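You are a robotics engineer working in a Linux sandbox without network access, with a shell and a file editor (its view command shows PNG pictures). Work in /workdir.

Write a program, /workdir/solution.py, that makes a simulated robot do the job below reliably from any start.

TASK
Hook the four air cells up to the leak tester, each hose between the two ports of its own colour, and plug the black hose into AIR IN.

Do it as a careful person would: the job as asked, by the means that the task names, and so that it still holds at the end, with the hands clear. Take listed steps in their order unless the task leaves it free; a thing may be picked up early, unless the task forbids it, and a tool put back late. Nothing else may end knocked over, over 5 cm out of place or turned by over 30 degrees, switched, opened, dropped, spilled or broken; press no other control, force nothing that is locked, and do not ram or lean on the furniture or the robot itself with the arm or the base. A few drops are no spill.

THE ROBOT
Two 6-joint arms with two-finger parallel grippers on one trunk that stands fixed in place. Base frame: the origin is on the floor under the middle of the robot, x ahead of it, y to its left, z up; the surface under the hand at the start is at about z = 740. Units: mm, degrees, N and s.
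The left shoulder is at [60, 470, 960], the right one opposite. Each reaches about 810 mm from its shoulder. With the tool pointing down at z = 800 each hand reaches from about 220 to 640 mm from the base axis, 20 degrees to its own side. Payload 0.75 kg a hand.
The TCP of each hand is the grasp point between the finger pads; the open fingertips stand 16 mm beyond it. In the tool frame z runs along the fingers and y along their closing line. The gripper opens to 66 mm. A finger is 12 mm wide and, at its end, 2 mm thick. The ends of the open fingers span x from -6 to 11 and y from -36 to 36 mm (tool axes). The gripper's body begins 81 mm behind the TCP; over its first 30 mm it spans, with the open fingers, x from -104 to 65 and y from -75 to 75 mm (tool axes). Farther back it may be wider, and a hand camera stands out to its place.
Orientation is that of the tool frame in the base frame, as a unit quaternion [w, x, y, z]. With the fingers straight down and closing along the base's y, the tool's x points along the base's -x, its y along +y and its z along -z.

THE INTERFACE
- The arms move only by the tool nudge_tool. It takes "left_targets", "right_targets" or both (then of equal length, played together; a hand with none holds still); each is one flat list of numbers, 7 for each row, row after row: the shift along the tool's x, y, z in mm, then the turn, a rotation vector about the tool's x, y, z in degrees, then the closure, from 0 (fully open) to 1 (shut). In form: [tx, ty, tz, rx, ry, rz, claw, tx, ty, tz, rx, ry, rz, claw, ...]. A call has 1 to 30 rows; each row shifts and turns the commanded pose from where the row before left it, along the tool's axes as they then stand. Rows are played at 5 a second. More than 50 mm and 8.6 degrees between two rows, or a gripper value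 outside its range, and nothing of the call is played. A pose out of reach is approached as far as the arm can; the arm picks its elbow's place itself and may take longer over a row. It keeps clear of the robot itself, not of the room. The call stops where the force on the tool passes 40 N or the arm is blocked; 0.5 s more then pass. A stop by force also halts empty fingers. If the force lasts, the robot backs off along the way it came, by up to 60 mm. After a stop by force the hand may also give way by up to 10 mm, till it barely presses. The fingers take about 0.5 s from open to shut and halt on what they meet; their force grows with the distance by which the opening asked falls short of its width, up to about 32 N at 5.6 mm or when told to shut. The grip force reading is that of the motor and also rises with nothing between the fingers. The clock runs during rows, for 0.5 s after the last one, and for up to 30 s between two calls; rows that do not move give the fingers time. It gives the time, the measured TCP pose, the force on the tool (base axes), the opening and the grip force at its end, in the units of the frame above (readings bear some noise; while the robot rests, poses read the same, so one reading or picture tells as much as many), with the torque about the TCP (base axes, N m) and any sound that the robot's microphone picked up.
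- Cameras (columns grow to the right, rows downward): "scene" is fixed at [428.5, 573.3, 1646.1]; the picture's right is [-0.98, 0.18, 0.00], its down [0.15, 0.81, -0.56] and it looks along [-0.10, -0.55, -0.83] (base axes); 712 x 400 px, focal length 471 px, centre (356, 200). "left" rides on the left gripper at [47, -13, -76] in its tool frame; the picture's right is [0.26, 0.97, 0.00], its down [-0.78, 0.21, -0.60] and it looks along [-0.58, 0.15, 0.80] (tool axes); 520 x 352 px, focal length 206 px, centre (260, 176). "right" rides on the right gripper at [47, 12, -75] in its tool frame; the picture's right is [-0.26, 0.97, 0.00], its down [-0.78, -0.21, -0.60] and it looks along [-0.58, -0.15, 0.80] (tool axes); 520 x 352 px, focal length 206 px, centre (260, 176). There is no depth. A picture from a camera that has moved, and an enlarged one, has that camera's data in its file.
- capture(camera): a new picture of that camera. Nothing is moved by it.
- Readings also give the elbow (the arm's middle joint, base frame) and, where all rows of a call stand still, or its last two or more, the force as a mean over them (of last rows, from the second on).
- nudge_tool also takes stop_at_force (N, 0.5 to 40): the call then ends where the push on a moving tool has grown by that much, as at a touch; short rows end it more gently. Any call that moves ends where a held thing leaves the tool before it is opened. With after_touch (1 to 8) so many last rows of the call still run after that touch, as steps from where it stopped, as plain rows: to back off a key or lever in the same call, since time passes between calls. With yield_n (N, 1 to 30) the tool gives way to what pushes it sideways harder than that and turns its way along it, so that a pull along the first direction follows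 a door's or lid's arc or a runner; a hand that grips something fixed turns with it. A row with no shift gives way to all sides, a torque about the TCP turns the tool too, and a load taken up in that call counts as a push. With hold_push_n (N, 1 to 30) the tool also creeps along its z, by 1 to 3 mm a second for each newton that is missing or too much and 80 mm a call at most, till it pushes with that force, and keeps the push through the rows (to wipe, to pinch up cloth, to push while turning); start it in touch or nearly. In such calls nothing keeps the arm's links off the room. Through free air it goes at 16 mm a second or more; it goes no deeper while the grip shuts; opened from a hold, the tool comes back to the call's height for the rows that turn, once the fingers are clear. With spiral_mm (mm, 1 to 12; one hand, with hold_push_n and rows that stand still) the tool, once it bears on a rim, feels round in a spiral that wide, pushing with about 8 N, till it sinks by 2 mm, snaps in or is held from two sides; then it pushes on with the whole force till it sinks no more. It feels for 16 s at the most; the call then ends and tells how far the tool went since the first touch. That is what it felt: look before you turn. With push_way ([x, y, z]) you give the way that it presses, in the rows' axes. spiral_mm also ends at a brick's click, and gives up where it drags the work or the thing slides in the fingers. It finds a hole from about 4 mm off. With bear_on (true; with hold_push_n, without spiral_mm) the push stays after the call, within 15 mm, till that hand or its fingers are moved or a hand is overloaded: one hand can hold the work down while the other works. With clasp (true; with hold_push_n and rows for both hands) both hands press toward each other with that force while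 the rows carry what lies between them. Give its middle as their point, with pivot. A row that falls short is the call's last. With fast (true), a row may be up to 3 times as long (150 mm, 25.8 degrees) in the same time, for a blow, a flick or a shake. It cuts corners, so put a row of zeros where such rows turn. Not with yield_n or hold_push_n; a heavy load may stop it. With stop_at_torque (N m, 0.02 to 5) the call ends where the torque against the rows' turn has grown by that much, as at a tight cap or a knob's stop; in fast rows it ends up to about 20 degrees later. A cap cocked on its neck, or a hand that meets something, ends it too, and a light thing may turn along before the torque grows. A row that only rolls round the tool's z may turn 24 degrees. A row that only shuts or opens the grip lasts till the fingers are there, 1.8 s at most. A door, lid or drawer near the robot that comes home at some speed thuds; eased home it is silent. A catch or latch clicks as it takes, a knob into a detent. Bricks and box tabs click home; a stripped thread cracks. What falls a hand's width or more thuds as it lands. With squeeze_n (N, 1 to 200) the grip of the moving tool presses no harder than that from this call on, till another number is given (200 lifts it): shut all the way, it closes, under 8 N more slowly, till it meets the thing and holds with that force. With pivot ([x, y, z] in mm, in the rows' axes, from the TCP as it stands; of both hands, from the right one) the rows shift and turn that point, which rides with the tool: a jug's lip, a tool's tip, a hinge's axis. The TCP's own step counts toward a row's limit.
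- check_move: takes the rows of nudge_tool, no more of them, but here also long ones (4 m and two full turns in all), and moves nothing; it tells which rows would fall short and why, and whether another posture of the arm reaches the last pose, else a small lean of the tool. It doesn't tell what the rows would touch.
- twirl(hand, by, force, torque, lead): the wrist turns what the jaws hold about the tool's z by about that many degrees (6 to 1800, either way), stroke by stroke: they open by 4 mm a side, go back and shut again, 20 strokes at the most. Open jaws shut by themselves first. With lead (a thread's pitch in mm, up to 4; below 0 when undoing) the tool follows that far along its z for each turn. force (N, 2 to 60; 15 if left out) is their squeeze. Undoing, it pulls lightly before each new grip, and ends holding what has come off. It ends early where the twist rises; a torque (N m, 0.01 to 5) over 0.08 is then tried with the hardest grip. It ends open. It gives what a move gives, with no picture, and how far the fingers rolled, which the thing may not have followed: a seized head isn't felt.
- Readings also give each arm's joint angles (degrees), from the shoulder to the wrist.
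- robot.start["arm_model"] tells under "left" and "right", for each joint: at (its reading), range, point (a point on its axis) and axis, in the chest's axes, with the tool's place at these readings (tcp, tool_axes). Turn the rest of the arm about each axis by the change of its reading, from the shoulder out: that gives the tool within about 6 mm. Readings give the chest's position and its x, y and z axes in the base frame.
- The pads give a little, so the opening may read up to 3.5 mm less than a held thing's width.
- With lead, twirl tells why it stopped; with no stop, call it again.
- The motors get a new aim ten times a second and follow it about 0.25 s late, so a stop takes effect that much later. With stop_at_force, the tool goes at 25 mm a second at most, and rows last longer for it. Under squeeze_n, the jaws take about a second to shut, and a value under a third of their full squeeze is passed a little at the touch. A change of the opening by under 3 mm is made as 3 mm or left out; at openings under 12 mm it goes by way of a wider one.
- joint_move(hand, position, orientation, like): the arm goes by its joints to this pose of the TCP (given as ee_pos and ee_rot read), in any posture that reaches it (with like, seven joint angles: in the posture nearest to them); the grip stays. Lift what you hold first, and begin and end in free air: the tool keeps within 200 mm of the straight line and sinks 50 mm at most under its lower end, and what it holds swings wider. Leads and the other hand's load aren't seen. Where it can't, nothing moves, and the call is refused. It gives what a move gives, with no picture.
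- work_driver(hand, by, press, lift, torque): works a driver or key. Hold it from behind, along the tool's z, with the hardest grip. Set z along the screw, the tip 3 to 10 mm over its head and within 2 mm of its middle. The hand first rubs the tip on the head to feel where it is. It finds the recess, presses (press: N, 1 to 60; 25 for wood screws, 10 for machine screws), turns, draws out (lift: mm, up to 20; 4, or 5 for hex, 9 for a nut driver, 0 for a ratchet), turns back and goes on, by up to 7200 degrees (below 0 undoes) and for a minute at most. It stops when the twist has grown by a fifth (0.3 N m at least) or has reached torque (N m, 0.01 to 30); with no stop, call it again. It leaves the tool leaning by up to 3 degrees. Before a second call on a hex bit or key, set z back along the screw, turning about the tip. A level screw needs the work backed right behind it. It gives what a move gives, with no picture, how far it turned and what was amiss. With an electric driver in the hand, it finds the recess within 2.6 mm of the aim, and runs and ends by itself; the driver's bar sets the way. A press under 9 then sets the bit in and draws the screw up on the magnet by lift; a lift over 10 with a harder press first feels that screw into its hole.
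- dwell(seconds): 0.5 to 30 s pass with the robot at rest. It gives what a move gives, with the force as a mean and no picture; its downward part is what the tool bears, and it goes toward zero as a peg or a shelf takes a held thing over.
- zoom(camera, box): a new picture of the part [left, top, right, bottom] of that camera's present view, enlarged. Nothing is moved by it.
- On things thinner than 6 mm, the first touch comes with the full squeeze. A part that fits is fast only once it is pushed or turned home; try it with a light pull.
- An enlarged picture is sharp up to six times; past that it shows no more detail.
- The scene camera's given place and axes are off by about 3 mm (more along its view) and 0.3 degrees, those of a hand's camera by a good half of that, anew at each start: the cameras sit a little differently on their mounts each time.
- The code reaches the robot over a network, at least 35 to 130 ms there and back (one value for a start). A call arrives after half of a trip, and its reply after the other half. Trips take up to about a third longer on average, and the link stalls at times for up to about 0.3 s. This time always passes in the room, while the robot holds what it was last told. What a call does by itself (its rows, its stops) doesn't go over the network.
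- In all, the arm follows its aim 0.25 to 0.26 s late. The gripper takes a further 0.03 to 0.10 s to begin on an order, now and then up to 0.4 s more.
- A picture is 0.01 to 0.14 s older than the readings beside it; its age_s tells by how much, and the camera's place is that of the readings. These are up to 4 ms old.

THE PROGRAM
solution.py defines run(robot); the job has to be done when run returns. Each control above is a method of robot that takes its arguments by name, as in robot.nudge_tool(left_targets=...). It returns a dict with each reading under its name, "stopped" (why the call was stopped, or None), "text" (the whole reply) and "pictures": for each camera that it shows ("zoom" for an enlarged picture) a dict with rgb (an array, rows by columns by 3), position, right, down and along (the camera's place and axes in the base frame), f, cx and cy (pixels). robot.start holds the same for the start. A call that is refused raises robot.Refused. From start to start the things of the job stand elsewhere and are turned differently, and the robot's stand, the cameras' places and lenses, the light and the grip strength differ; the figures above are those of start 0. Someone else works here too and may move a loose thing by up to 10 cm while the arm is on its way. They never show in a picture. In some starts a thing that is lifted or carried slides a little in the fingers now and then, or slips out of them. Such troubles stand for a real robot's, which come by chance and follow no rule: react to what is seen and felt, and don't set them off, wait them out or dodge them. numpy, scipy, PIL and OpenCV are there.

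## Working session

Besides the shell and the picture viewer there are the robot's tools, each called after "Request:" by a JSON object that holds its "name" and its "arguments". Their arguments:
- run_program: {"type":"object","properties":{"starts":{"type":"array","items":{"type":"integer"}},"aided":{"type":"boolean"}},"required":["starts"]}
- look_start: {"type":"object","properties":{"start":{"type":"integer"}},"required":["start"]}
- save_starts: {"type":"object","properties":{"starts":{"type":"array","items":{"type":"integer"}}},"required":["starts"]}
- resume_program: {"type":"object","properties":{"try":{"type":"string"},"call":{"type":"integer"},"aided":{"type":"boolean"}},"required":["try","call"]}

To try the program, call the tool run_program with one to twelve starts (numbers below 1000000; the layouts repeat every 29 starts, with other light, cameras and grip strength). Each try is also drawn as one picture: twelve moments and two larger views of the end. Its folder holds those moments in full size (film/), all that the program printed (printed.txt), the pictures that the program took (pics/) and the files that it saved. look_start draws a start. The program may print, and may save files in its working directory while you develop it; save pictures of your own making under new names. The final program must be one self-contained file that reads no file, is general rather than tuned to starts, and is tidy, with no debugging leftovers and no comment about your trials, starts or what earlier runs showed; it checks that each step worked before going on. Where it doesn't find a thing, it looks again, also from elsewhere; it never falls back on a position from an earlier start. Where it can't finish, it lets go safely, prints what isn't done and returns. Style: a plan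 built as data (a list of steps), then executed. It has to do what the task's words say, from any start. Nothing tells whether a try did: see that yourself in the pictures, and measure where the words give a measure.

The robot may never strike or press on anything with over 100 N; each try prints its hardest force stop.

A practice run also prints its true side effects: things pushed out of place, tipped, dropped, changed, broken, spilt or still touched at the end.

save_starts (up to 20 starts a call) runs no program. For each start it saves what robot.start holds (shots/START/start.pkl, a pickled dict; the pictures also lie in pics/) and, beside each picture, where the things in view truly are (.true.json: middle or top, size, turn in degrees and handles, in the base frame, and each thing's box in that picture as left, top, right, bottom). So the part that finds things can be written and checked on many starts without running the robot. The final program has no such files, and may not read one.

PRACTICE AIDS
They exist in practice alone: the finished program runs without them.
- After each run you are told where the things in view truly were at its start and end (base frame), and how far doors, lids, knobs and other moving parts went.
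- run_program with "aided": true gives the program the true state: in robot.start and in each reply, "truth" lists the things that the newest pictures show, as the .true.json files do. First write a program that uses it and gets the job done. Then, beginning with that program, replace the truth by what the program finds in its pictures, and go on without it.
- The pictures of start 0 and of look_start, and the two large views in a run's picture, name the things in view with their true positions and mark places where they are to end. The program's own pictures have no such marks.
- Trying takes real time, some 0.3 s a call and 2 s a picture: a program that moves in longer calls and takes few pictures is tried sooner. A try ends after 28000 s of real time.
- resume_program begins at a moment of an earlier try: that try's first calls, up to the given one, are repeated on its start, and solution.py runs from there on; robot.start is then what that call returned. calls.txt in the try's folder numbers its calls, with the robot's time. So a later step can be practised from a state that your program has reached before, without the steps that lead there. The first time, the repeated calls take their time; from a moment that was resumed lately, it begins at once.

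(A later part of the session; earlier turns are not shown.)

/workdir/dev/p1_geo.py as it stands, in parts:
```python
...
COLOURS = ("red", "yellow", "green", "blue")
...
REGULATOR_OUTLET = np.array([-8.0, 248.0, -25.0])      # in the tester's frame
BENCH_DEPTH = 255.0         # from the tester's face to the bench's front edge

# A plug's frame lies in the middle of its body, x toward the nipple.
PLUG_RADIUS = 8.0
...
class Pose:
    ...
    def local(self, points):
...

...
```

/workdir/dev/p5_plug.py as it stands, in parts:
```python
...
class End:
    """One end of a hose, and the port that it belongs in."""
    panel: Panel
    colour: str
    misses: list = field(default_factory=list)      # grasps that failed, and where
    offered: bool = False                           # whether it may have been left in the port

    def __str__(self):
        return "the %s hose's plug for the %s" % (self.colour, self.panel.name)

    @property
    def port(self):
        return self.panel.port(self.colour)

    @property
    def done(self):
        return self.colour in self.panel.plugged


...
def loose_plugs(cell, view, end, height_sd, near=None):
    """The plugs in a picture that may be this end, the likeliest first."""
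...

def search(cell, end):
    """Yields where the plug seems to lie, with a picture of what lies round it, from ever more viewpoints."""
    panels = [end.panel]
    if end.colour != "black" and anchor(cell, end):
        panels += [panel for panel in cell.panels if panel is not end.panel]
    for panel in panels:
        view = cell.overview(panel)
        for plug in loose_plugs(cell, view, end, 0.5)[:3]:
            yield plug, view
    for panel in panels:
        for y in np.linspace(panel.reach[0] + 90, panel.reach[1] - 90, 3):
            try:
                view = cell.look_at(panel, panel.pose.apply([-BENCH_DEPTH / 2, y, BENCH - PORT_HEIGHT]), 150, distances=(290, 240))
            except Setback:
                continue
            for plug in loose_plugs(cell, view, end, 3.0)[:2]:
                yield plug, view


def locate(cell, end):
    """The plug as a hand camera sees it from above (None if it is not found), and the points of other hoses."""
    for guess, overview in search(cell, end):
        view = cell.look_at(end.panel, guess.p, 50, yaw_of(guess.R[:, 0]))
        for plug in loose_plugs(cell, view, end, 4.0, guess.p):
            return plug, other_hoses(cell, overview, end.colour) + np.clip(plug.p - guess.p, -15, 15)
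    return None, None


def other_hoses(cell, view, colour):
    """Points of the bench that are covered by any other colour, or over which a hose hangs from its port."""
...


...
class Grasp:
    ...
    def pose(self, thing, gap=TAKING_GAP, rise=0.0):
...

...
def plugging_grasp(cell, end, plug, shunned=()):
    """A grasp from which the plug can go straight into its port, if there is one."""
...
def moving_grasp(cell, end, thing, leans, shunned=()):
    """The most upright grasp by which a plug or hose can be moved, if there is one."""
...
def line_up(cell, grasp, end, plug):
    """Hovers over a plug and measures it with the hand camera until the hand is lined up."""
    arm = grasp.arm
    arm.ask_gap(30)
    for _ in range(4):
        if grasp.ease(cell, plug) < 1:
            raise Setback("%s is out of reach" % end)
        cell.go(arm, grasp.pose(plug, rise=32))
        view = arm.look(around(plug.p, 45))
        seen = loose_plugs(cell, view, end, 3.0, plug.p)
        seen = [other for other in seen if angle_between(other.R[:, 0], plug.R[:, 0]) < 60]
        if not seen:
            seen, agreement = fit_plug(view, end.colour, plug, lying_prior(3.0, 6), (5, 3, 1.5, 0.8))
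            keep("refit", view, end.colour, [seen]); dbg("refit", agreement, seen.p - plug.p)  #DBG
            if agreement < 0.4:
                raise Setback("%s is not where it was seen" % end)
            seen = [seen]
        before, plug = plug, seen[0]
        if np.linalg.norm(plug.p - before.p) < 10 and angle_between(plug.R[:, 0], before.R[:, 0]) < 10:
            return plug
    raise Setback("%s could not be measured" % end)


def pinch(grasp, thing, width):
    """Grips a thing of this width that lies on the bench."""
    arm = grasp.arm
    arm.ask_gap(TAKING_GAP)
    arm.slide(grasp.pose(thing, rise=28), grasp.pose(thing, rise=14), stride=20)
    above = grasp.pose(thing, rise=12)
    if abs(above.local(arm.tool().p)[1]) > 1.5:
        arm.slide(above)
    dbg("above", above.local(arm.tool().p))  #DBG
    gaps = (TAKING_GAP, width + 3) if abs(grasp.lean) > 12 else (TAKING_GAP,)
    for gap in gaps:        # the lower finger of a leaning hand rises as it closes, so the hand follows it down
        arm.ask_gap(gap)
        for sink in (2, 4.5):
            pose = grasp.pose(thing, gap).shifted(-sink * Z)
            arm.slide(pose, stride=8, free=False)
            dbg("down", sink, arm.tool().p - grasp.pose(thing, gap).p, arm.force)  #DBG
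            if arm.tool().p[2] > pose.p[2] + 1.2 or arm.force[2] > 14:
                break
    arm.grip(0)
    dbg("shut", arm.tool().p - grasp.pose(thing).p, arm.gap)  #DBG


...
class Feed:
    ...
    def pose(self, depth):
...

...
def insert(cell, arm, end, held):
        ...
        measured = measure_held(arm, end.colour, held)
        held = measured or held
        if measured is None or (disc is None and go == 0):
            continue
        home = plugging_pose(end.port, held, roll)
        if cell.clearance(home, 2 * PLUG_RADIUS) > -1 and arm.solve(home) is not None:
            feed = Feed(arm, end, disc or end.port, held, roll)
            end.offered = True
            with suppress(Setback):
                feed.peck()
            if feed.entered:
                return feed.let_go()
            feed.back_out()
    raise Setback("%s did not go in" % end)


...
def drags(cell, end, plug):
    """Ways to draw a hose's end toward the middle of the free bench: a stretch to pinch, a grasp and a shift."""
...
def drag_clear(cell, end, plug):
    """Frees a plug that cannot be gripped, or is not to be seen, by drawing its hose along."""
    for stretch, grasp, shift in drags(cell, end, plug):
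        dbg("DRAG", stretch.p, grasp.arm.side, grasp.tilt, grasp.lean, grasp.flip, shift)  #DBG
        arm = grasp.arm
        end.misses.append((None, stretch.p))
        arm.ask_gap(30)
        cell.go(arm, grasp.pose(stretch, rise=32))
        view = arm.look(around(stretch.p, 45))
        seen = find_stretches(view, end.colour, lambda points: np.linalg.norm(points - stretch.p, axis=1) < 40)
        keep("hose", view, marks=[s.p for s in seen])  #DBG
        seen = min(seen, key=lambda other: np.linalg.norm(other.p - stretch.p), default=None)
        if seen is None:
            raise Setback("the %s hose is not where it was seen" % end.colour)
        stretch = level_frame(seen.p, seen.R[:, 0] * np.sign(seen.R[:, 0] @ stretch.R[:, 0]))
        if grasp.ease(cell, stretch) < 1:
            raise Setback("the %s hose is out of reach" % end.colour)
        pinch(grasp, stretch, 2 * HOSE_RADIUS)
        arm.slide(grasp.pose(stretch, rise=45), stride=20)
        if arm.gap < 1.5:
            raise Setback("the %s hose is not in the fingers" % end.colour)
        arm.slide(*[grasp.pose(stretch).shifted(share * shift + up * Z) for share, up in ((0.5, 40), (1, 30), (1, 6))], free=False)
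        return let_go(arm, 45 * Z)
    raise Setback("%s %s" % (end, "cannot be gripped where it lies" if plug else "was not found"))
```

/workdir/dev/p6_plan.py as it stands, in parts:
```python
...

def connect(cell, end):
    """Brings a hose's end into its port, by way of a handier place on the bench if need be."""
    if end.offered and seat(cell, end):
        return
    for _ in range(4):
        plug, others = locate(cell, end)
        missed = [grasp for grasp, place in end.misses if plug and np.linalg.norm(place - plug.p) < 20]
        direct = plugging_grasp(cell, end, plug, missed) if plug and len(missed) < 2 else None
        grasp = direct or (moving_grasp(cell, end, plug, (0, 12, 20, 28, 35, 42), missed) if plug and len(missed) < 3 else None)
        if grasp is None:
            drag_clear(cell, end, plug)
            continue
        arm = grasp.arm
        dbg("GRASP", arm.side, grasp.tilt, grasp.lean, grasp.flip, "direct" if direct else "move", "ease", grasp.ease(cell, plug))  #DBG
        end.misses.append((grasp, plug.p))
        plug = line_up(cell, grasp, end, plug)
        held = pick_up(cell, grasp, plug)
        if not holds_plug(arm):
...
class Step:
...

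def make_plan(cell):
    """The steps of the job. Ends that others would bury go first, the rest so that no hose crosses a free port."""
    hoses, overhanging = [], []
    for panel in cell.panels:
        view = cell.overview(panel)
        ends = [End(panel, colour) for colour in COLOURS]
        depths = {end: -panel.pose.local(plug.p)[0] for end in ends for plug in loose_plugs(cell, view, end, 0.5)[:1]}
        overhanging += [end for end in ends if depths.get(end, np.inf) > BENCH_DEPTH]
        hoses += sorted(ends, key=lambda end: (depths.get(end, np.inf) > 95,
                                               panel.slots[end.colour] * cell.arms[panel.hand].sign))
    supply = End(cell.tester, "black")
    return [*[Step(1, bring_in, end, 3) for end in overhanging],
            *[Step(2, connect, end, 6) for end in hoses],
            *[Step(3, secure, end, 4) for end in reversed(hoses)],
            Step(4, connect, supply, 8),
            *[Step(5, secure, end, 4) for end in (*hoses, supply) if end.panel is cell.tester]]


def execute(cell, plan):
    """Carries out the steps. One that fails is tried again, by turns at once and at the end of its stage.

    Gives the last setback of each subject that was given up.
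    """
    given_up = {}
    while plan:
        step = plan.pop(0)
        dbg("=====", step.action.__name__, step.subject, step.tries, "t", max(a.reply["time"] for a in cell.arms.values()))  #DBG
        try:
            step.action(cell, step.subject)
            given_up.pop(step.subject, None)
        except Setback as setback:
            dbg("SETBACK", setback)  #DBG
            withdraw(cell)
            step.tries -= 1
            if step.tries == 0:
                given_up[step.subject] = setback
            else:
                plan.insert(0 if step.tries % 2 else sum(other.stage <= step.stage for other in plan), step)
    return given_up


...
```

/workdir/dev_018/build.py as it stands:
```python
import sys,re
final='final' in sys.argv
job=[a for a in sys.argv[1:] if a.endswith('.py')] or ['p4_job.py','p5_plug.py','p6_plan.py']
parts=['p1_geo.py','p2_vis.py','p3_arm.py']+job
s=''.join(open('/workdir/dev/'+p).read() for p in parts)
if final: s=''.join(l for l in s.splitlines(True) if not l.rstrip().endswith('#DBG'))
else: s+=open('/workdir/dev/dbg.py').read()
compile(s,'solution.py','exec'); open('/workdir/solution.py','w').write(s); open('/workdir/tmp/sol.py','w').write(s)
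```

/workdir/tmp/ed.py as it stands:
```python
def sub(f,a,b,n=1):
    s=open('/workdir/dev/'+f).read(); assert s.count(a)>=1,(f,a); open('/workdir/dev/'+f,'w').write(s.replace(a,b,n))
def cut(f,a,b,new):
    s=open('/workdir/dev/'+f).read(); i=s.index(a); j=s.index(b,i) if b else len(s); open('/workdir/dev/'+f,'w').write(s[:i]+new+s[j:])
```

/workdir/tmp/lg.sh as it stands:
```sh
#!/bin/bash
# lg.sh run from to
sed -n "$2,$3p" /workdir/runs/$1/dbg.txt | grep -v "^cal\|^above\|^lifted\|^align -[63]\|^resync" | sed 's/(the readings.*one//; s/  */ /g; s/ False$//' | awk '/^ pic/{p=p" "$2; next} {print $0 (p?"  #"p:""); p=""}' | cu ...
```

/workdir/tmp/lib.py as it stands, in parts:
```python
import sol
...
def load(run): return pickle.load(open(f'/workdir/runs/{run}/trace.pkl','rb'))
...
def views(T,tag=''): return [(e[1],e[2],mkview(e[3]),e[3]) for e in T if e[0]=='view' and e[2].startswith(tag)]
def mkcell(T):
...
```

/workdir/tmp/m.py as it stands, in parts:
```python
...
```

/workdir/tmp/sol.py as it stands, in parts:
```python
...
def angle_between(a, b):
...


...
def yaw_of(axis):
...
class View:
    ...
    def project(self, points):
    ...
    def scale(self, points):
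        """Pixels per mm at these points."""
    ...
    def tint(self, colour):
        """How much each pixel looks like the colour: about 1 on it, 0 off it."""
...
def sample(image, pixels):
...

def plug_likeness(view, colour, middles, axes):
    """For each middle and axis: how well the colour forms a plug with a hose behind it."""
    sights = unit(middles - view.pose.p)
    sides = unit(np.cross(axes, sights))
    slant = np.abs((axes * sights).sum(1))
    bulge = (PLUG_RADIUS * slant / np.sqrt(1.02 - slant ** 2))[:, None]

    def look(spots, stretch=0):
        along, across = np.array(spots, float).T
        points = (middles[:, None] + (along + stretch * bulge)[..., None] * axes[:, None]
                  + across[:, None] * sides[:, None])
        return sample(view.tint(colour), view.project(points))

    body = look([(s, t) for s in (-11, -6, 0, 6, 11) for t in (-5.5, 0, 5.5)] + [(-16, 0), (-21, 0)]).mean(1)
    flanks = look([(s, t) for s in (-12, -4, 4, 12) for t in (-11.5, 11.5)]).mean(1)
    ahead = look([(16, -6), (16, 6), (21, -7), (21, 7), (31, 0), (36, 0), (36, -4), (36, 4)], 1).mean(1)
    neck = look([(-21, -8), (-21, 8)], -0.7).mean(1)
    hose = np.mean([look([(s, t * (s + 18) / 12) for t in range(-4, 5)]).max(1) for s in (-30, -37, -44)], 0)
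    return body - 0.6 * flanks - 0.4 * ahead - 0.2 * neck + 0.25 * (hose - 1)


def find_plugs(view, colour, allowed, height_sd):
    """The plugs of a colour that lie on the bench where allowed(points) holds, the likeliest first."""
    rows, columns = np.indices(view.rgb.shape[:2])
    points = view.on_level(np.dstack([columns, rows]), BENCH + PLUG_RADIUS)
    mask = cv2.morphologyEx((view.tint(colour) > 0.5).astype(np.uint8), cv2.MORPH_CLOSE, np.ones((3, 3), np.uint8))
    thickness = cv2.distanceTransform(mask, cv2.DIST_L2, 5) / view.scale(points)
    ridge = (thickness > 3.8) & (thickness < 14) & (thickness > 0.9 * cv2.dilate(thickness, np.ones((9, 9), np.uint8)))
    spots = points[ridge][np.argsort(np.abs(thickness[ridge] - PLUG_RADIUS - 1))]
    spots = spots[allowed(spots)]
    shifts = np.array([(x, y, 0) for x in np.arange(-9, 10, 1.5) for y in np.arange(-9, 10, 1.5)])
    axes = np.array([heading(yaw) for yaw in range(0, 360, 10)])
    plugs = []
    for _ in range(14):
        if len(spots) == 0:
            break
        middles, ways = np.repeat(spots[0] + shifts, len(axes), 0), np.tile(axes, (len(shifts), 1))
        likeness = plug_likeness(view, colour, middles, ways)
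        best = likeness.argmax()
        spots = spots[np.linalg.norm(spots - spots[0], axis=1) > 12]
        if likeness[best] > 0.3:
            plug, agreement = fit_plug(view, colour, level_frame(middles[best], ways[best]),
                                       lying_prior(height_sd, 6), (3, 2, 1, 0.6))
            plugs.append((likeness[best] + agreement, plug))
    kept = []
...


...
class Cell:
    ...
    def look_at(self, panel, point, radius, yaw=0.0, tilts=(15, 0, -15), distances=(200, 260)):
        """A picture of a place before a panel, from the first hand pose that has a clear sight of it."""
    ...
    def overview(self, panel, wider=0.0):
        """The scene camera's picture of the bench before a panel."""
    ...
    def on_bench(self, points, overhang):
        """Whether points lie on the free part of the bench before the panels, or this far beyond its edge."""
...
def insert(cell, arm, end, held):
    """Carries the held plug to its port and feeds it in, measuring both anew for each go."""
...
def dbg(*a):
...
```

View /workdir/tmp/a.png

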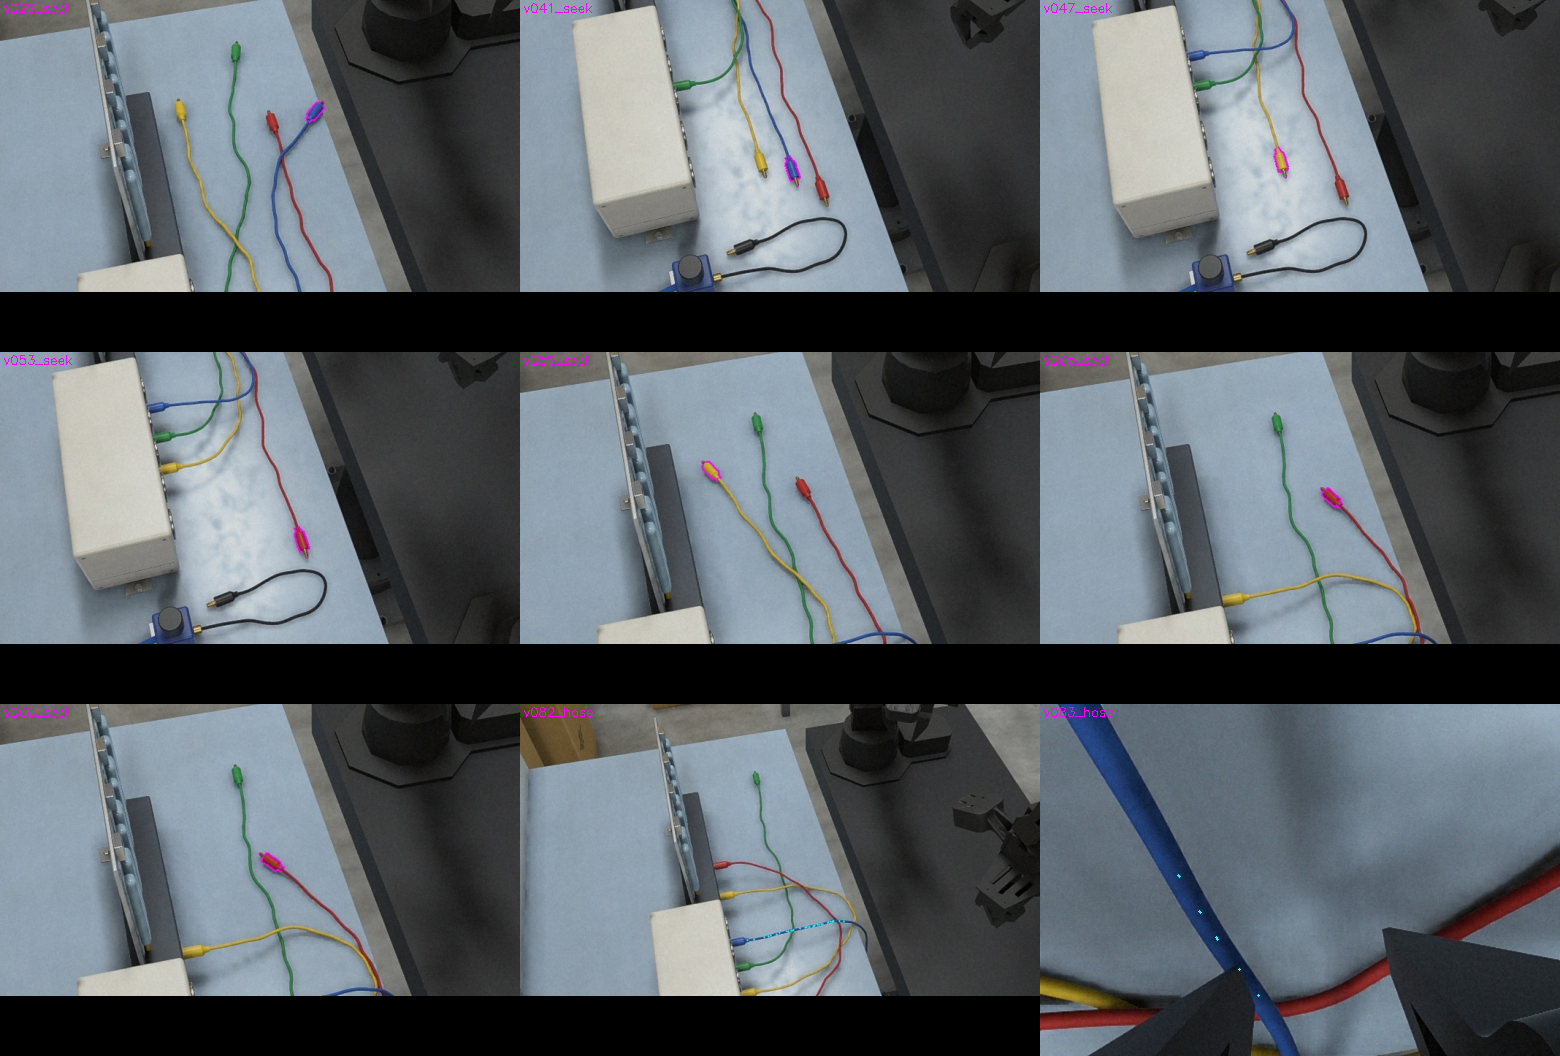

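```bash
cd /workdir && tmp/lg.sh 019_start24 59 100 | grep -v "^push\|^align"; echo ...; tmp/lg.sh 019_start24 356 425 | grep -v "^push\|^align"; echo; tmp/lg.sh 019_start11 255 300 | grep -v "^push\|^align"
```

```text
===== connect the green hose's plug for the tester 6 t 77.80
seek [(450.1, 55.6, 748.0, 76, -2)]  # 30
seek [(447.6, 62.1, 746.9, 75, -1)]  # 31
GRASP right 15 -35 0 move ease 6.27
seek [(448.2, 61.5, 747.5, 78, 0)]  # 32
down 2 [0.93 1.37 1.38] [-12.5 -18.4 7.6]
down 2 [1.11 1.95 1.64] [-2. 0.5 7.2]
shut [1.78 4.78 4.34] 0.00
SETBACK the green hose's plug for the tester is not in the fingers
===== connect the green hose's plug for the tester 5 t 109.20
seek [(454.6, 53.4, 748.0, 79, 1)]  # 33
seek [(452.5, 61.2, 746.2, 79, 4)]  # 34
GRASP left -15 42 180 move ease 4.77
seek [(452.9, 59.2, 746.4, 78, -1)]  # 35
down 2 [-1.05 -1.61 0.32] [-9.8 12.5 8.4]
down 2 [-0.34 -3.05 1.07] [-9.3 13.7 9.5]
shut [ 0.65 -4.91 1.59] 0.00
SETBACK the green hose's plug for the tester is not in the fingers
===== connect the red hose's plug for the tester 6 t 136.40
seek [(431.5, 143.9, 748.0, 98, -1)]  # 36
seek [(428.5, 150.8, 747.0, 98, 0)]  # 37
GRASP left 0 28 180 move ease 4.35
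seek [(428.2, 150.7, 747.6, 98, -1)]  # 38
down 2 [-0.54 -0.47 -1.72] [-11.8 10.2 11.4]
down 4.50 [-0.15 -0.81 -1.81] [-15.1 13.3 14. ]
down 2 [-0.42 -1.37 -1.73] [-13.1 12.6 9.2]
down 4.50 [ 0.26 -1.53 -2.02] [-4.2 -2.6 14.2]
shut [ 1.53 -2.8 -2.39] 14.60
...
seat green 0.64 [-1.33 0.42 -0.05] [-0.1 -0.24 -0.16]
held 0.53 5 [-1.76 -0.69 14.34] was [-1.53 0. 13.84] yaw -0.50 tilt 40.94 gap 14.60  # 81
seat green 0.65 [-1.6 0.15 0.12] [-0.2 -0.21 0.12]  # 82
===== connect the green hose's plug for the tester 4 t 507.80
seek [(455.5, 81.8, 748.0, 83, 0)]  # 83
seek [(453.8, 89.4, 745.5, 83, 3)]  # 84
DRAG [417.4 -67.02 743. ] right -15 12 180 [-99.86 -49.32 0. ]  # 85
down 2 [ 0.34 -0.26 -1.29] [-7.3 -5.8 5.1]  # 86
down 4.50 [ 0.3 -0.24 -3.29] [-8.1 -8.7 7.2]
shut [ 1.17 0.38 -1.7 ] 0.00
SETBACK the green hose is not in the fingers
===== connect the green hose's plug for the tester 3 t 548.90
seek [(454.8, 81.1, 748.0, 80, 2)]  # 87
seek [(452.9, 89.4, 745.5, 80, 4)]  # 88
DRAG [407.53 -75.6 743. ] right 15 -12 0 [-99.13 -49.32 0. ]  # 89
down 2 [-0.12 -0.19 -1.25] [-6.7 -7.2 9. ]  # 90
down 4.50 [-0.05 0.33 -1.35] [-11.3 -12.7 12.2]
shut [ 0.46 -0.03 -1.23] 3.40
seek [(415.8, 4.2, 748.0, 47, 1)]  # 91
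seek [(413.9, 11.1, 746.0, 47, 1)]  # 92
GRASP right 46 -10 0.00 direct ease 5.96
seek [(414.7, 10.5, 747.9, 46, -3)]  # 93
ASTRAY [407.11 9.37 778.07] [403.65 1.88 757.21]
SETBACK the right arm was held up
===== connect the green hose's plug for the tester 2 t 606.20
seek [(421.3, 6.3, 748.0, 46, 2)]  # 94
seek [(419.8, 13.4, 744.7, 46, 2)]  # 95
GRASP left -15 28 180 move ease 8.45
seek [(417.8, 10.8, 746.0, 48, 1)]  # 96
down 2 [-1.89 0.04 -1.75] [-10.6 13. 8.8]
down 4.50 [-1.42 -0.36 -1.77] [-12.6 15.2 12.2]
down 2 [-1.49 -0.95 -2.2 ] [-8.8 14. 6.2]
down 4.50 [-0.85 -1.63 -2.39] [-1. -5.7 12.2]
shut [-0.4 -1.81 -3.49] 14.60
lay [372.31 70.68 747.78] 30.00
seek [(376.7, 75.1, 748.0, 50, 0)]  # 97
seek [(374.6, 82.8, 745.0, 50, 1)]  # 98
GRASP left 40 0 0.00 direct ease 15.22
seek [(374.4, 82.6, 746.7, 50, 1)]  # 99
down 2 [ 1.71 -1.72 0.41] [-11. 20.3 8.5]
shut [ 3.82 -4.51 4.26] 14.60

seek []  # 69
seek [(490.8, -567.7, 747.1, -94, 0)]  # 70
seek []  # 71
seek []  # 72
seek []  # 73
seek []  # 74
seek []  # 75
DRAG [ 497.14 -505.45 743. ] right 0 0 180 [-123.56 69.07 0. ]  # 76
SETBACK no clear way for the right arm
===== connect the blue hose's plug for the rack 5 t 424.90
seek [(487.6, -570.2, 748.0, -95, -2)]  # 77
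seek []  # 78
seek []  # 79
seek [(490.1, -567.4, 747.2, -95, 2)]  # 80
seek [(490.1, -566.7, 745.0, -94, 0)]  # 81
GRASP right 40 10 0.00 direct ease 16.84
seek [(489.7, -570.2, 745.4, -95, 6)]  # 82
down 2 [0.61 0.34 0.28] [-11.3 2.5 11.9]
shut [0.31 0.44 0.98] 14.60
port [ 0.04 0.06 -0.1 ] roll -24 room 35.06  # 83
held 0.94 1 [-1.56 -0.44 19.89] was [-1. -0. 21.56] yaw 0.49 tilt 37.12 gap 14.60  # 84
```

```bash
cd /workdir && tmp/lg.sh 019_start11 248 256; python3 - <<'EOF'
import sys; sys.path.insert(0,'/workdir/tmp')
from lib import *
T=load('019_start11')
V={n:(t,v,d) for n,t,v,d in views(T)}
ims=[]
for n in (68,69,71,77,78,81):
    t,v,d=V[n]
    rgb=v.rgb.astype(np.uint8); ti=(np.dstack([v.tint('blue')]*3)*255).astype(np.uint8)
    im=np.vstack([cv2.resize(rgb,(390,264)),cv2.resize(ti,(390,264))]); cv2.putText(im,str(n),(5,15),0,.5,(255,0,255)); ims.append(im)
cv2.imwrite('tmp/a.png',np.vstack([np.hstack(ims[:3]),np.hstack(ims[3:])])[...,::-1])
EOF
```

```text
seek [(487.4, -570.2, 748.0, -95, -1)]
seek []  # 66
seek []  # 67
seek [(489.9, -568.0, 747.1, -95, 3)]  # 68
seek []  # 69
```

View /workdir/tmp/a.png

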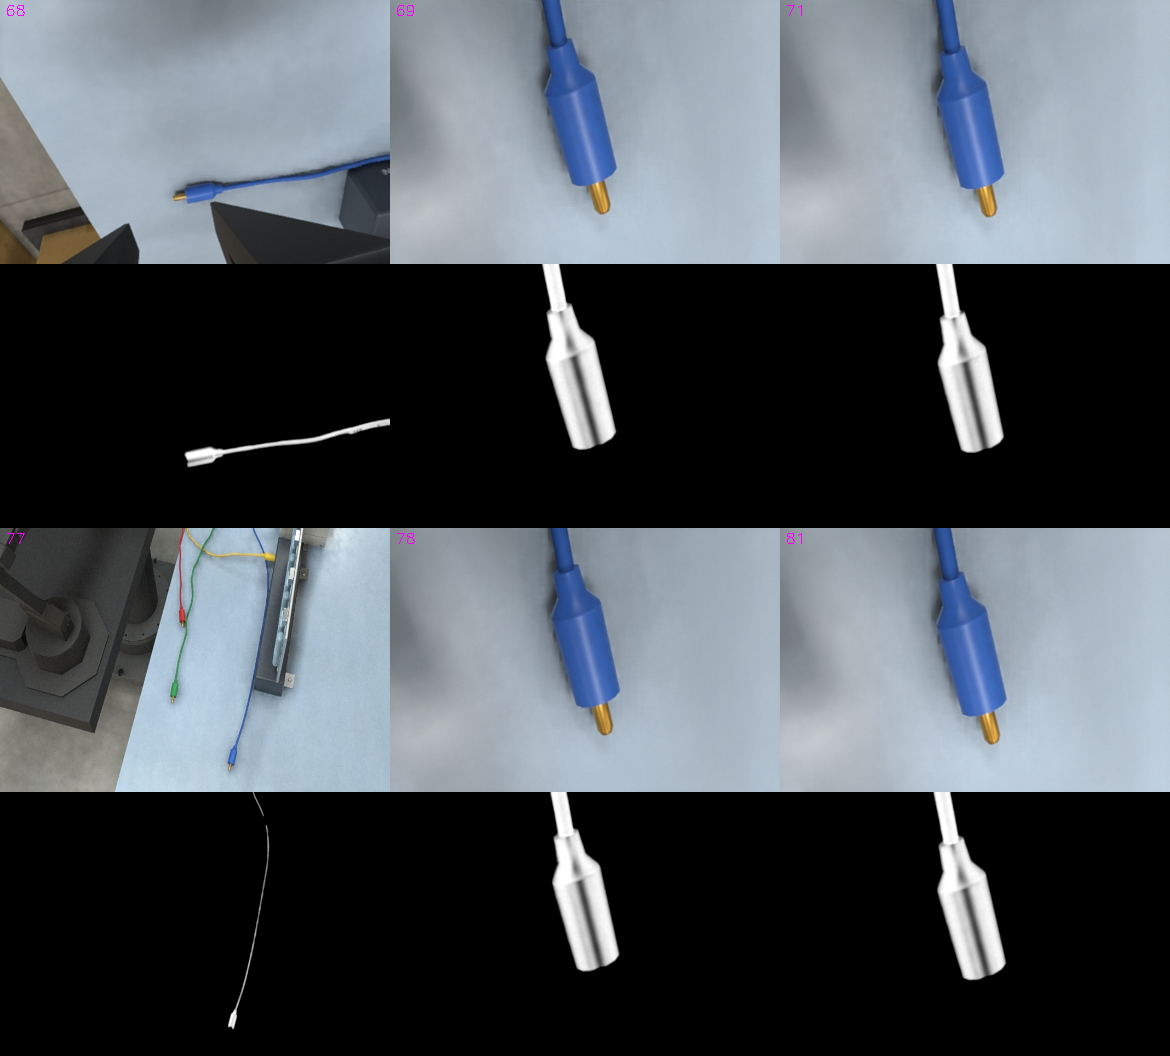

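```bash
cd /workdir && cp tmp/sol.py tmp/sol_old.py && cat > tmp/e3.py <<'EOF'
import sys; sys.path.insert(0,'/workdir/tmp')
from ed import *
f='p2_vis.py'
sub(f,'def plug_likeness(view, colour, middles, axes):\n    """For each middle and axis: how well the colour forms','def plug_likeness(view, tint, middles, axes):\n    """For each middle and axis: how well the tint forms')
sub(f,'return sample(view.tint(colour), view.project(points))','return sample(tint, view.project(points))')
sub(f,'''    mask = cv2.morphologyEx((view.tint(colour) > 0.5).astype(np.uint8), cv2.MORPH_CLOSE, np.ones((3, 3), np.uint8))
    thickness = cv2.distanceTransform(mask, cv2.DIST_L2, 5) / view.scale(points)
''','''    glint = 2 * max(1, int(2.5 * np.median(view.scale(points)))) + 1
    tint = cv2.morphologyEx(view.tint(colour), cv2.MORPH_CLOSE, np.ones((glint, glint), np.uint8))
    thickness = cv2.distanceTransform((tint > 0.5).astype(np.uint8), cv2.DIST_L2, 5) / view.scale(points)
''')
sub(f,'plug_likeness(view, colour, middles, ways)','plug_likeness(view, tint, middles, ways)')
EOF
python3 tmp/e3.py && python3 dev/build.py && cat > tmp/t42.py <<'EOF'
import sys,glob; sys.path.insert(0,'/workdir/tmp')
from lib import *
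import sol_old
from multiprocessing import Pool
def job(run):
    T=load(run); c=mkcell(T); out=[]
    for n,t,v,d in views(T,'seek'):
        col=d['colour']; sd=0.5 if d['joints'] is None else 3.0
        al=lambda p:c.on_bench(p,18 if col=='black' else 55)
        a=sol_old.find_plugs(v,col,al,sd); b=find_plugs(v,col,al,sd)
        same=len(a)==len(b) and all(min(np.linalg.norm(p.p-q.p)+angle_between(p.R[:,0],q.R[:,0])/3 for q in b)<3 for p in a)
        f=lambda L:[(*np.round(p.p).astype(int).tolist(),round(yaw_of(p.R[:,0]))) for p in L]
        out.append(None if same else (run,n,col,'scene' if sd==.5 else 'hand',f(a),f(b)))
    return out
if __name__=='__main__':
    runs=[d.split('/')[-1] for p in sys.argv[1:] for d in sorted(glob.glob('/workdir/runs/%s_*'%p))]
    R=sum(Pool(4).map(job,runs),[])
    print(len(R),sum(r is not None for r in R))
    for r in R:
        if r: print(*r)
EOF
nproc; OMP_NUM_THREADS=1 timeout 560 python3 tmp/t42.py 018 019 | cut -c1-200
```

```text
2
879 41
018_start10 103 black hand [(379, 278, 747, 5), (437, 333, 748, -98), (450, 252, 748, 133)] [(379, 278, 747, 5), (449, 252, 748, 131)]
018_start11 60 red hand [(271, 250, 747, 93), (203, 285, 749, -14)] [(271, 250, 747, 93), (204, 284, 750, -16)]
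018_start11 86 green hand [(452, -334, 750, -115)] [(448, -332, 751, -111)]
018_start11 90 green hand [(456, -368, 749, -92)] [(457, -365, 752, -94)]
018_start11 104 black hand [(416, 255, 745, -3), (479, 223, 750, 120), (481, 302, 749, -108)] [(416, 255, 745, -3), (483, 222, 748, 118), (518, 250, 747, 179), (481, 302, 749, -108)]
018_start13 49 red hand [(258, 261, 748, 92), (194, 275, 750, -84)] [(258, 261, 748, 92)]
018_start14 29 blue hand [(523, 227, 748, 94)] [(522, 227, 749, 92)]
018_start14 50 red hand [(334, 278, 748, 94), (272, 302, 750, -66)] [(334, 278, 748, 94), (262, 313, 748, -24)]
018_start15 31 blue hand [(409, 56, 747, 119)] [(407, 59, 748, 119)]
018_start15 70 red hand [(332, 288, 747, 95), (261, 325, 747, -27), (263, 306, 748, 4)] [(332, 288, 747, 95), (262, 323, 748, -25)]
018_start15 115 black hand [(497, 299, 743, 1)] [(496, 298, 744, 0), (496, 363, 749, -85)]
018_start15 116 black hand [(497, 299, 746, 1), (558, 349, 746, -105)] [(497, 299, 746, 0), (554, 347, 748, -110)]
018_start2 59 yellow hand [(456, -20, 747, -47)] [(458, -20, 745, -48)]
018_start2 60 yellow hand [(459, -25, 749, -39)] [(456, -21, 747, -49)]
018_start2 71 red hand [(283, 210, 747, 91), (204, 246, 747, 96)] [(283, 210, 747, 91), (205, 247, 748, 84), (209, 233, 751, 79)]
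018_start24 23 red scene [(286, -447, 748, -84)] [(286, -447, 748, -84), (544, -129, 748, -97)]
018_start24 117 black hand [(391, 313, 744, -3)] [(391, 313, 744, -3), (397, 372, 748, -92)]
018_start24 118 black hand [(392, 313, 745, -3), (455, 357, 749, -115), (460, 277, 747, 127)] [(392, 313, 745, -3), (458, 277, 748, 125)]
018_start3 53 red hand [(335, 235, 747, 96), (264, 273, 749, -18)] [(335, 235, 747, 96)]
018_start3 91 black hand [(486, 304, 746, 4), (538, 349, 752, -108), (559, 274, 748, 134)] [(486, 304, 746, 4), (540, 349, 751, -110), (551, 278, 750, 128)]
018_start5 46 green hand [(384, 100, 749, 85)] [(384, 108, 747, 89)]
018_start5 52 red hand [(281, 180, 747, 93), (216, 216, 748, -29), (201, 223, 747, -16)] [(281, 180, 747, 93), (213, 209, 749, 106)]
018_start7 134 black hand [(446, 211, 748, -7), (498, 171, 750, 115), (509, 251, 748, -109)] [(446, 211, 748, -7), (498, 171, 750, 114), (510, 251, 747, -110), (533, 214, 752, -179)]
019_start11 55 red hand [(278, 257, 748, 95), (208, 290, 750, -12), (219, 280, 750, 106)] [(278, 257, 748, 95), (209, 290, 750, -14)]
019_start11 66 blue hand [] [(490, -568, 746, -95)]
019_start11 69 blue hand [] [(490, -568, 746, -95)]
019_start11 71 blue hand [] [(490, -568, 746, -95)]
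019_start11 74 blue hand [(549, -30, 749, 121)] []
019_start11 78 blue hand [] [(490, -568, 746, -95)]
019_start11 81 blue hand [(490, -564, 746, -95)] [(490, -568, 746, -95)]
019_start13 54 red hand [(253, 254, 747, 92), (201, 274, 747, -67), (185, 314, 746, 120)] [(253, 254, 747, 92), (185, 314, 746, 120)]
019_start13 97 black hand [(389, 242, 746, 3)] [(389, 243, 744, 3)]
019_start15 37 blue hand [(413, 39, 746, 119)] [(411, 43, 745, 119)]
019_start15 64 red hand [(335, 293, 747, 96), (263, 329, 749, -21)] [(335, 293, 747, 96)]
019_start2 55 red hand [(281, 207, 747, 91), (203, 243, 748, 98)] [(281, 207, 747, 91), (204, 246, 748, 84)]
019_start2 80 blue hand [] [(506, -86, 748, 125)]
019_start2 136 blue hand [(507, -85, 747, 132)] []
019_start24 84 green hand [(453, 89, 747, 83)] [(454, 89, 746, 83)]
019_start24 113 black hand [(390, 307, 746, -4), (458, 273, 747, 126), (451, 352, 749, -84)] [(390, 307, 746, -4), (458, 273, 747, 125), (448, 351, 751, -85)]
019_start7 58 red hand [(310, 188, 748, 91), (236, 230, 747, -21)] [(310, 188, 748, 91), (235, 232, 746, -18)]
019_start7 96 black hand [(442, 206, 747, -8), (495, 165, 750, 114), (505, 245, 749, -115)] [(442, 206, 747, -8), (494, 165, 751, 113), (534, 207, 751, -180)]
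```

```bash
cd /workdir && cat > tmp/t43.py <<'EOF'
import sys,glob,collections
S=collections.defaultdict(list)
for p in sys.argv[1:]:
  for d in sorted(glob.glob('/workdir/runs/%s_*'%p)):
    L=open(d+'/dbg.txt').read().splitlines(); cur=None
    for l in L:
        w=l.split()
        if l.startswith('GRASP'): cur=(w[5],abs(float(w[3]))); 
        elif l.startswith('DRAG'): cur=('drag',abs(float(l.split(']')[1].split()[2])))
        elif l.startswith('shut') and cur:
            g=float(w[-1]); ok=(g>1.5 if cur[0]=='drag' else 12<g<17); S[cur].append('' if ok else d.split('/')[-1].replace('_start','/')); cur=None
        elif l.startswith('SETBACK') and cur: S[cur].append(d.split('/')[-1].replace('_start','/')+'!'); cur=None
for k in sorted(S): print(k,len(S[k]),'fails',[x for x in S[k] if x])
EOF
python3 tmp/t43.py 017 018 019; python3 tmp/m.py tmp/a.png 4 0.75 runs/019_start24/v0{31,32,35,84,85,86,90,93}_*.jpg
```

```text
('direct', 0.0) 154 fails ['017/1', '019/15']
('direct', 10.0) 26 fails ['019/24!']
('drag', 0.0) 15 fails ['019/11!', '019/2', '019/2', '019/2', '019/2', '019/2', '019/2', '019/2', '019/2', '019/2']
('drag', 12.0) 3 fails ['019/24']
('drag', 20.0) 1 fails []
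('move', 0.0) 2 fails ['018/11']
('move', 12.0) 4 fails []
('move', 20.0) 8 fails []
('move', 28.0) 13 fails []
('move', 35.0) 6 fails ['018/10', '018/24', '019/24']
('move', 42.0) 4 fails ['018/24', '019/24']
```

View /workdir/tmp/a.png

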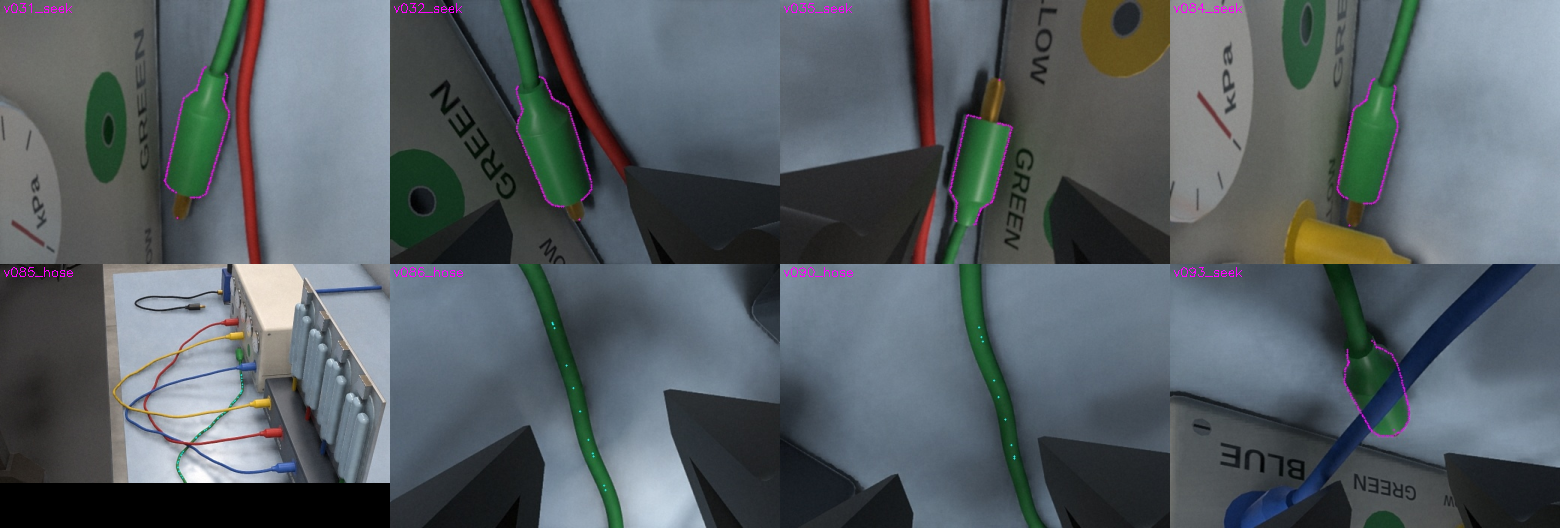

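```bash
cd /workdir && cat > tmp/e4.py <<'EOF'
import sys; sys.path.insert(0,'/workdir/tmp')
from ed import *
f='p5_plug.py'
sub(f,"if abs(grasp.lean) > 12 else","if abs(grasp.lean) > 10 else")
sub(f,'''    offered: bool = False ''','''    drags: int = 0                                  # how often its hose was to be drawn along
    offered: bool = False ''')
sub(f,'''    for stretch, grasp, shift in drags(cell, end, plug):
''','''    end.drags += 1
    for stretch, grasp, shift in drags(cell, end, plug):
''')
sub(f,'''        view = cell.look_at(end.panel, guess.p, 50, yaw_of(guess.R[:, 0]))
        for plug in loose_plugs(cell, view, end, 4.0, guess.p):
            return plug, other_hoses(cell, overview, end.colour) + np.clip(plug.p - guess.p, -15, 15)
''','''        with suppress(Setback):
            view = cell.look_at(end.panel, guess.p, 50, yaw_of(guess.R[:, 0]))
            for plug in loose_plugs(cell, view, end, 4.0, guess.p):
                return plug, other_hoses(cell, overview, end.colour) + np.clip(plug.p - guess.p, -15, 15)
''')
sub(f,'''def search(cell, end):''','''def to_edge(cell, view, end):
    """How far the end lies from the bench's front edge; negative if it is beyond it or not to be seen."""
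    plugs = loose_plugs(cell, view, end, 0.5)
    return BENCH_DEPTH + end.panel.pose.local(plugs[0].p)[0] if plugs else -np.inf


def search(cell, end):''')
sub('p1_geo.py',"to the bench's front edge\n","to the bench's front edge\nEDGE_MARGIN = 40.0          # an end that lies nearer than this to the edge may slide off\n")
f='p6_plan.py'
sub(f,'''def connect(cell, end):''','''def rescue(cell, end):
    """Connects an end out of turn if it has come near the bench's edge."""
    if not end.done and to_edge(cell, cell.overview(end.panel), end) < EDGE_MARGIN:
        connect(cell, end)


def choose_grasp(cell, end, plug):
    """A grasp that has not failed here yet, and whether it serves for plugging in or only for moving the plug."""
    missed = [grasp for grasp, place in end.misses if np.linalg.norm(place - plug.p) < 20]
    grasp = plugging_grasp(cell, end, plug, missed) if len(missed) < 2 else None
    if grasp or len(missed) > 2:
        return grasp, True
    steep = (35, 42) if end.drags > 1 else ()       # less sure than drawing the hose along
    return moving_grasp(cell, end, plug, (0, 12, 20, 28, *steep), missed), False


def connect(cell, end):''')
cut(f,"        missed = [grasp for grasp, place in end.misses if plug and","        if grasp is None:","        grasp, direct = choose_grasp(cell, end, plug) if plug else (None, False)\n")
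sub(f,"    for _ in range(4):\n        plug, others","    for _ in range(5):\n        plug, others")
cut(f,'def make_plan','def execute','''def make_plan(cell):
    """The steps of the job.

    Ends that might slide off the bench go first, then those close by a panel, which others would bury,
    then the rest in an order in which no hose crosses a free port.
    """
    hoses, room = [], {}
    for panel in cell.panels:
        view = cell.overview(panel)
        ends = [End(panel, colour) for colour in COLOURS]
        room.update({end: to_edge(cell, view, end) for end in ends})
        hoses += sorted(ends, key=lambda end: (room[end] < BENCH_DEPTH - 95,
                                               panel.slots[end.colour] * cell.arms[panel.hand].sign))
    hoses.sort(key=lambda end: np.clip(room[end], 0, EDGE_MARGIN))
    mates = {end: other for end, other in itertools.permutations(hoses, 2) if other.colour == end.colour}
    supply = End(cell.tester, "black")
    return [*[Step(1, bring_in, end, 3) for end in hoses if room[end] < 0],
            *[step for end in hoses for step in (Step(2, connect, end, 9), Step(2, rescue, mates[end], 3))],
            *[Step(3, secure, end, 6) for end in reversed(hoses)],
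            Step(4, connect, supply, 9),
            *[Step(5, secure, end, 6) for end in (*hoses, supply) if end.panel is cell.tester]]


''')
sub(f,"One that fails is tried again, by turns at once and at the end of its stage.","One that fails is tried again: at once, or every third time at the end of its stage.")
sub(f,"plan.insert(0 if step.tries % 2 else","plan.insert(0 if step.tries % 3 else")
EOF
python3 tmp/e4.py && python3 dev/build.py && python3 tmp/lint.py && sed -n '/^def make_plan/,/^def execute/p' dev/p6_plan.py >/dev/null; grep -n "" dev/p6_plan.py | sed -n 8,60p
```

```text
undefined set()
unused ['_', '__init__', '__matmul__', '__str__', 'run', 'time']
  local unused lying_places {'x'}
long lines [510, 647, 772, 967, 1124, 1338, 1424, 1607, 1619, 1620, 1623] 1626
8:
9:def bring_in(cell, end):
10:    """Draws an end back that hangs over the bench's edge, where it might take its hose down."""
11:    for _ in range(3):
12:        plug, _ = locate(cell, end)
13:        if plug and end.panel.pose.local(plug.p)[0] > -BENCH_DEPTH:
14:            return
15:        drag_clear(cell, end, plug)
16:
17:
18:def rescue(cell, end):
19:    """Connects an end out of turn if it has come near the bench's edge."""
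20:    if not end.done and to_edge(cell, cell.overview(end.panel), end) < EDGE_MARGIN:
21:        connect(cell, end)
22:
23:
24:def choose_grasp(cell, end, plug):
25:    """A grasp that has not failed here yet, and whether it serves for plugging in or only for moving the plug."""
26:    missed = [grasp for grasp, place in end.misses if np.linalg.norm(place - plug.p) < 20]
27:    grasp = plugging_grasp(cell, end, plug, missed) if len(missed) < 2 else None
28:    if grasp or len(missed) > 2:
29:        return grasp, True
30:    steep = (35, 42) if end.drags > 1 else ()       # less sure than drawing the hose along
31:    return moving_grasp(cell, end, plug, (0, 12, 20, 28, *steep), missed), False
32:
33:
34:def connect(cell, end):
35:    """Brings a hose's end into its port, by way of a handier place on the bench if need be."""
36:    if end.offered and seat(cell, end):
37:        return
38:    for _ in range(5):
39:        plug, others = locate(cell, end)
40:        grasp, direct = choose_grasp(cell, end, plug) if plug else (None, False)
41:        if grasp is None:
42:            drag_clear(cell, end, plug)
43:            continue
44:        arm = grasp.arm
45:        dbg("GRASP", arm.side, grasp.tilt, grasp.lean, grasp.flip, "direct" if direct else "move", "ease", grasp.ease(cell, plug))  #DBG
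46:        end.misses.append((grasp, plug.p))
47:        plug = line_up(cell, grasp, end, plug)
48:        held = pick_up(cell, grasp, plug)
49:        if not holds_plug(arm):
50:            raise Setback("%s is not in the fingers" % end)
51:        try:
52:            if direct:
53:                insert(cell, arm, end, held)
54:        finally:
55:            if holds_plug(arm):
56:                lay_down(cell, arm, end, held, plug, others)
57:        if direct:
58:            if not seat(cell, end):
59:                raise Setback("%s is not in its port" % end)
60:            return
```

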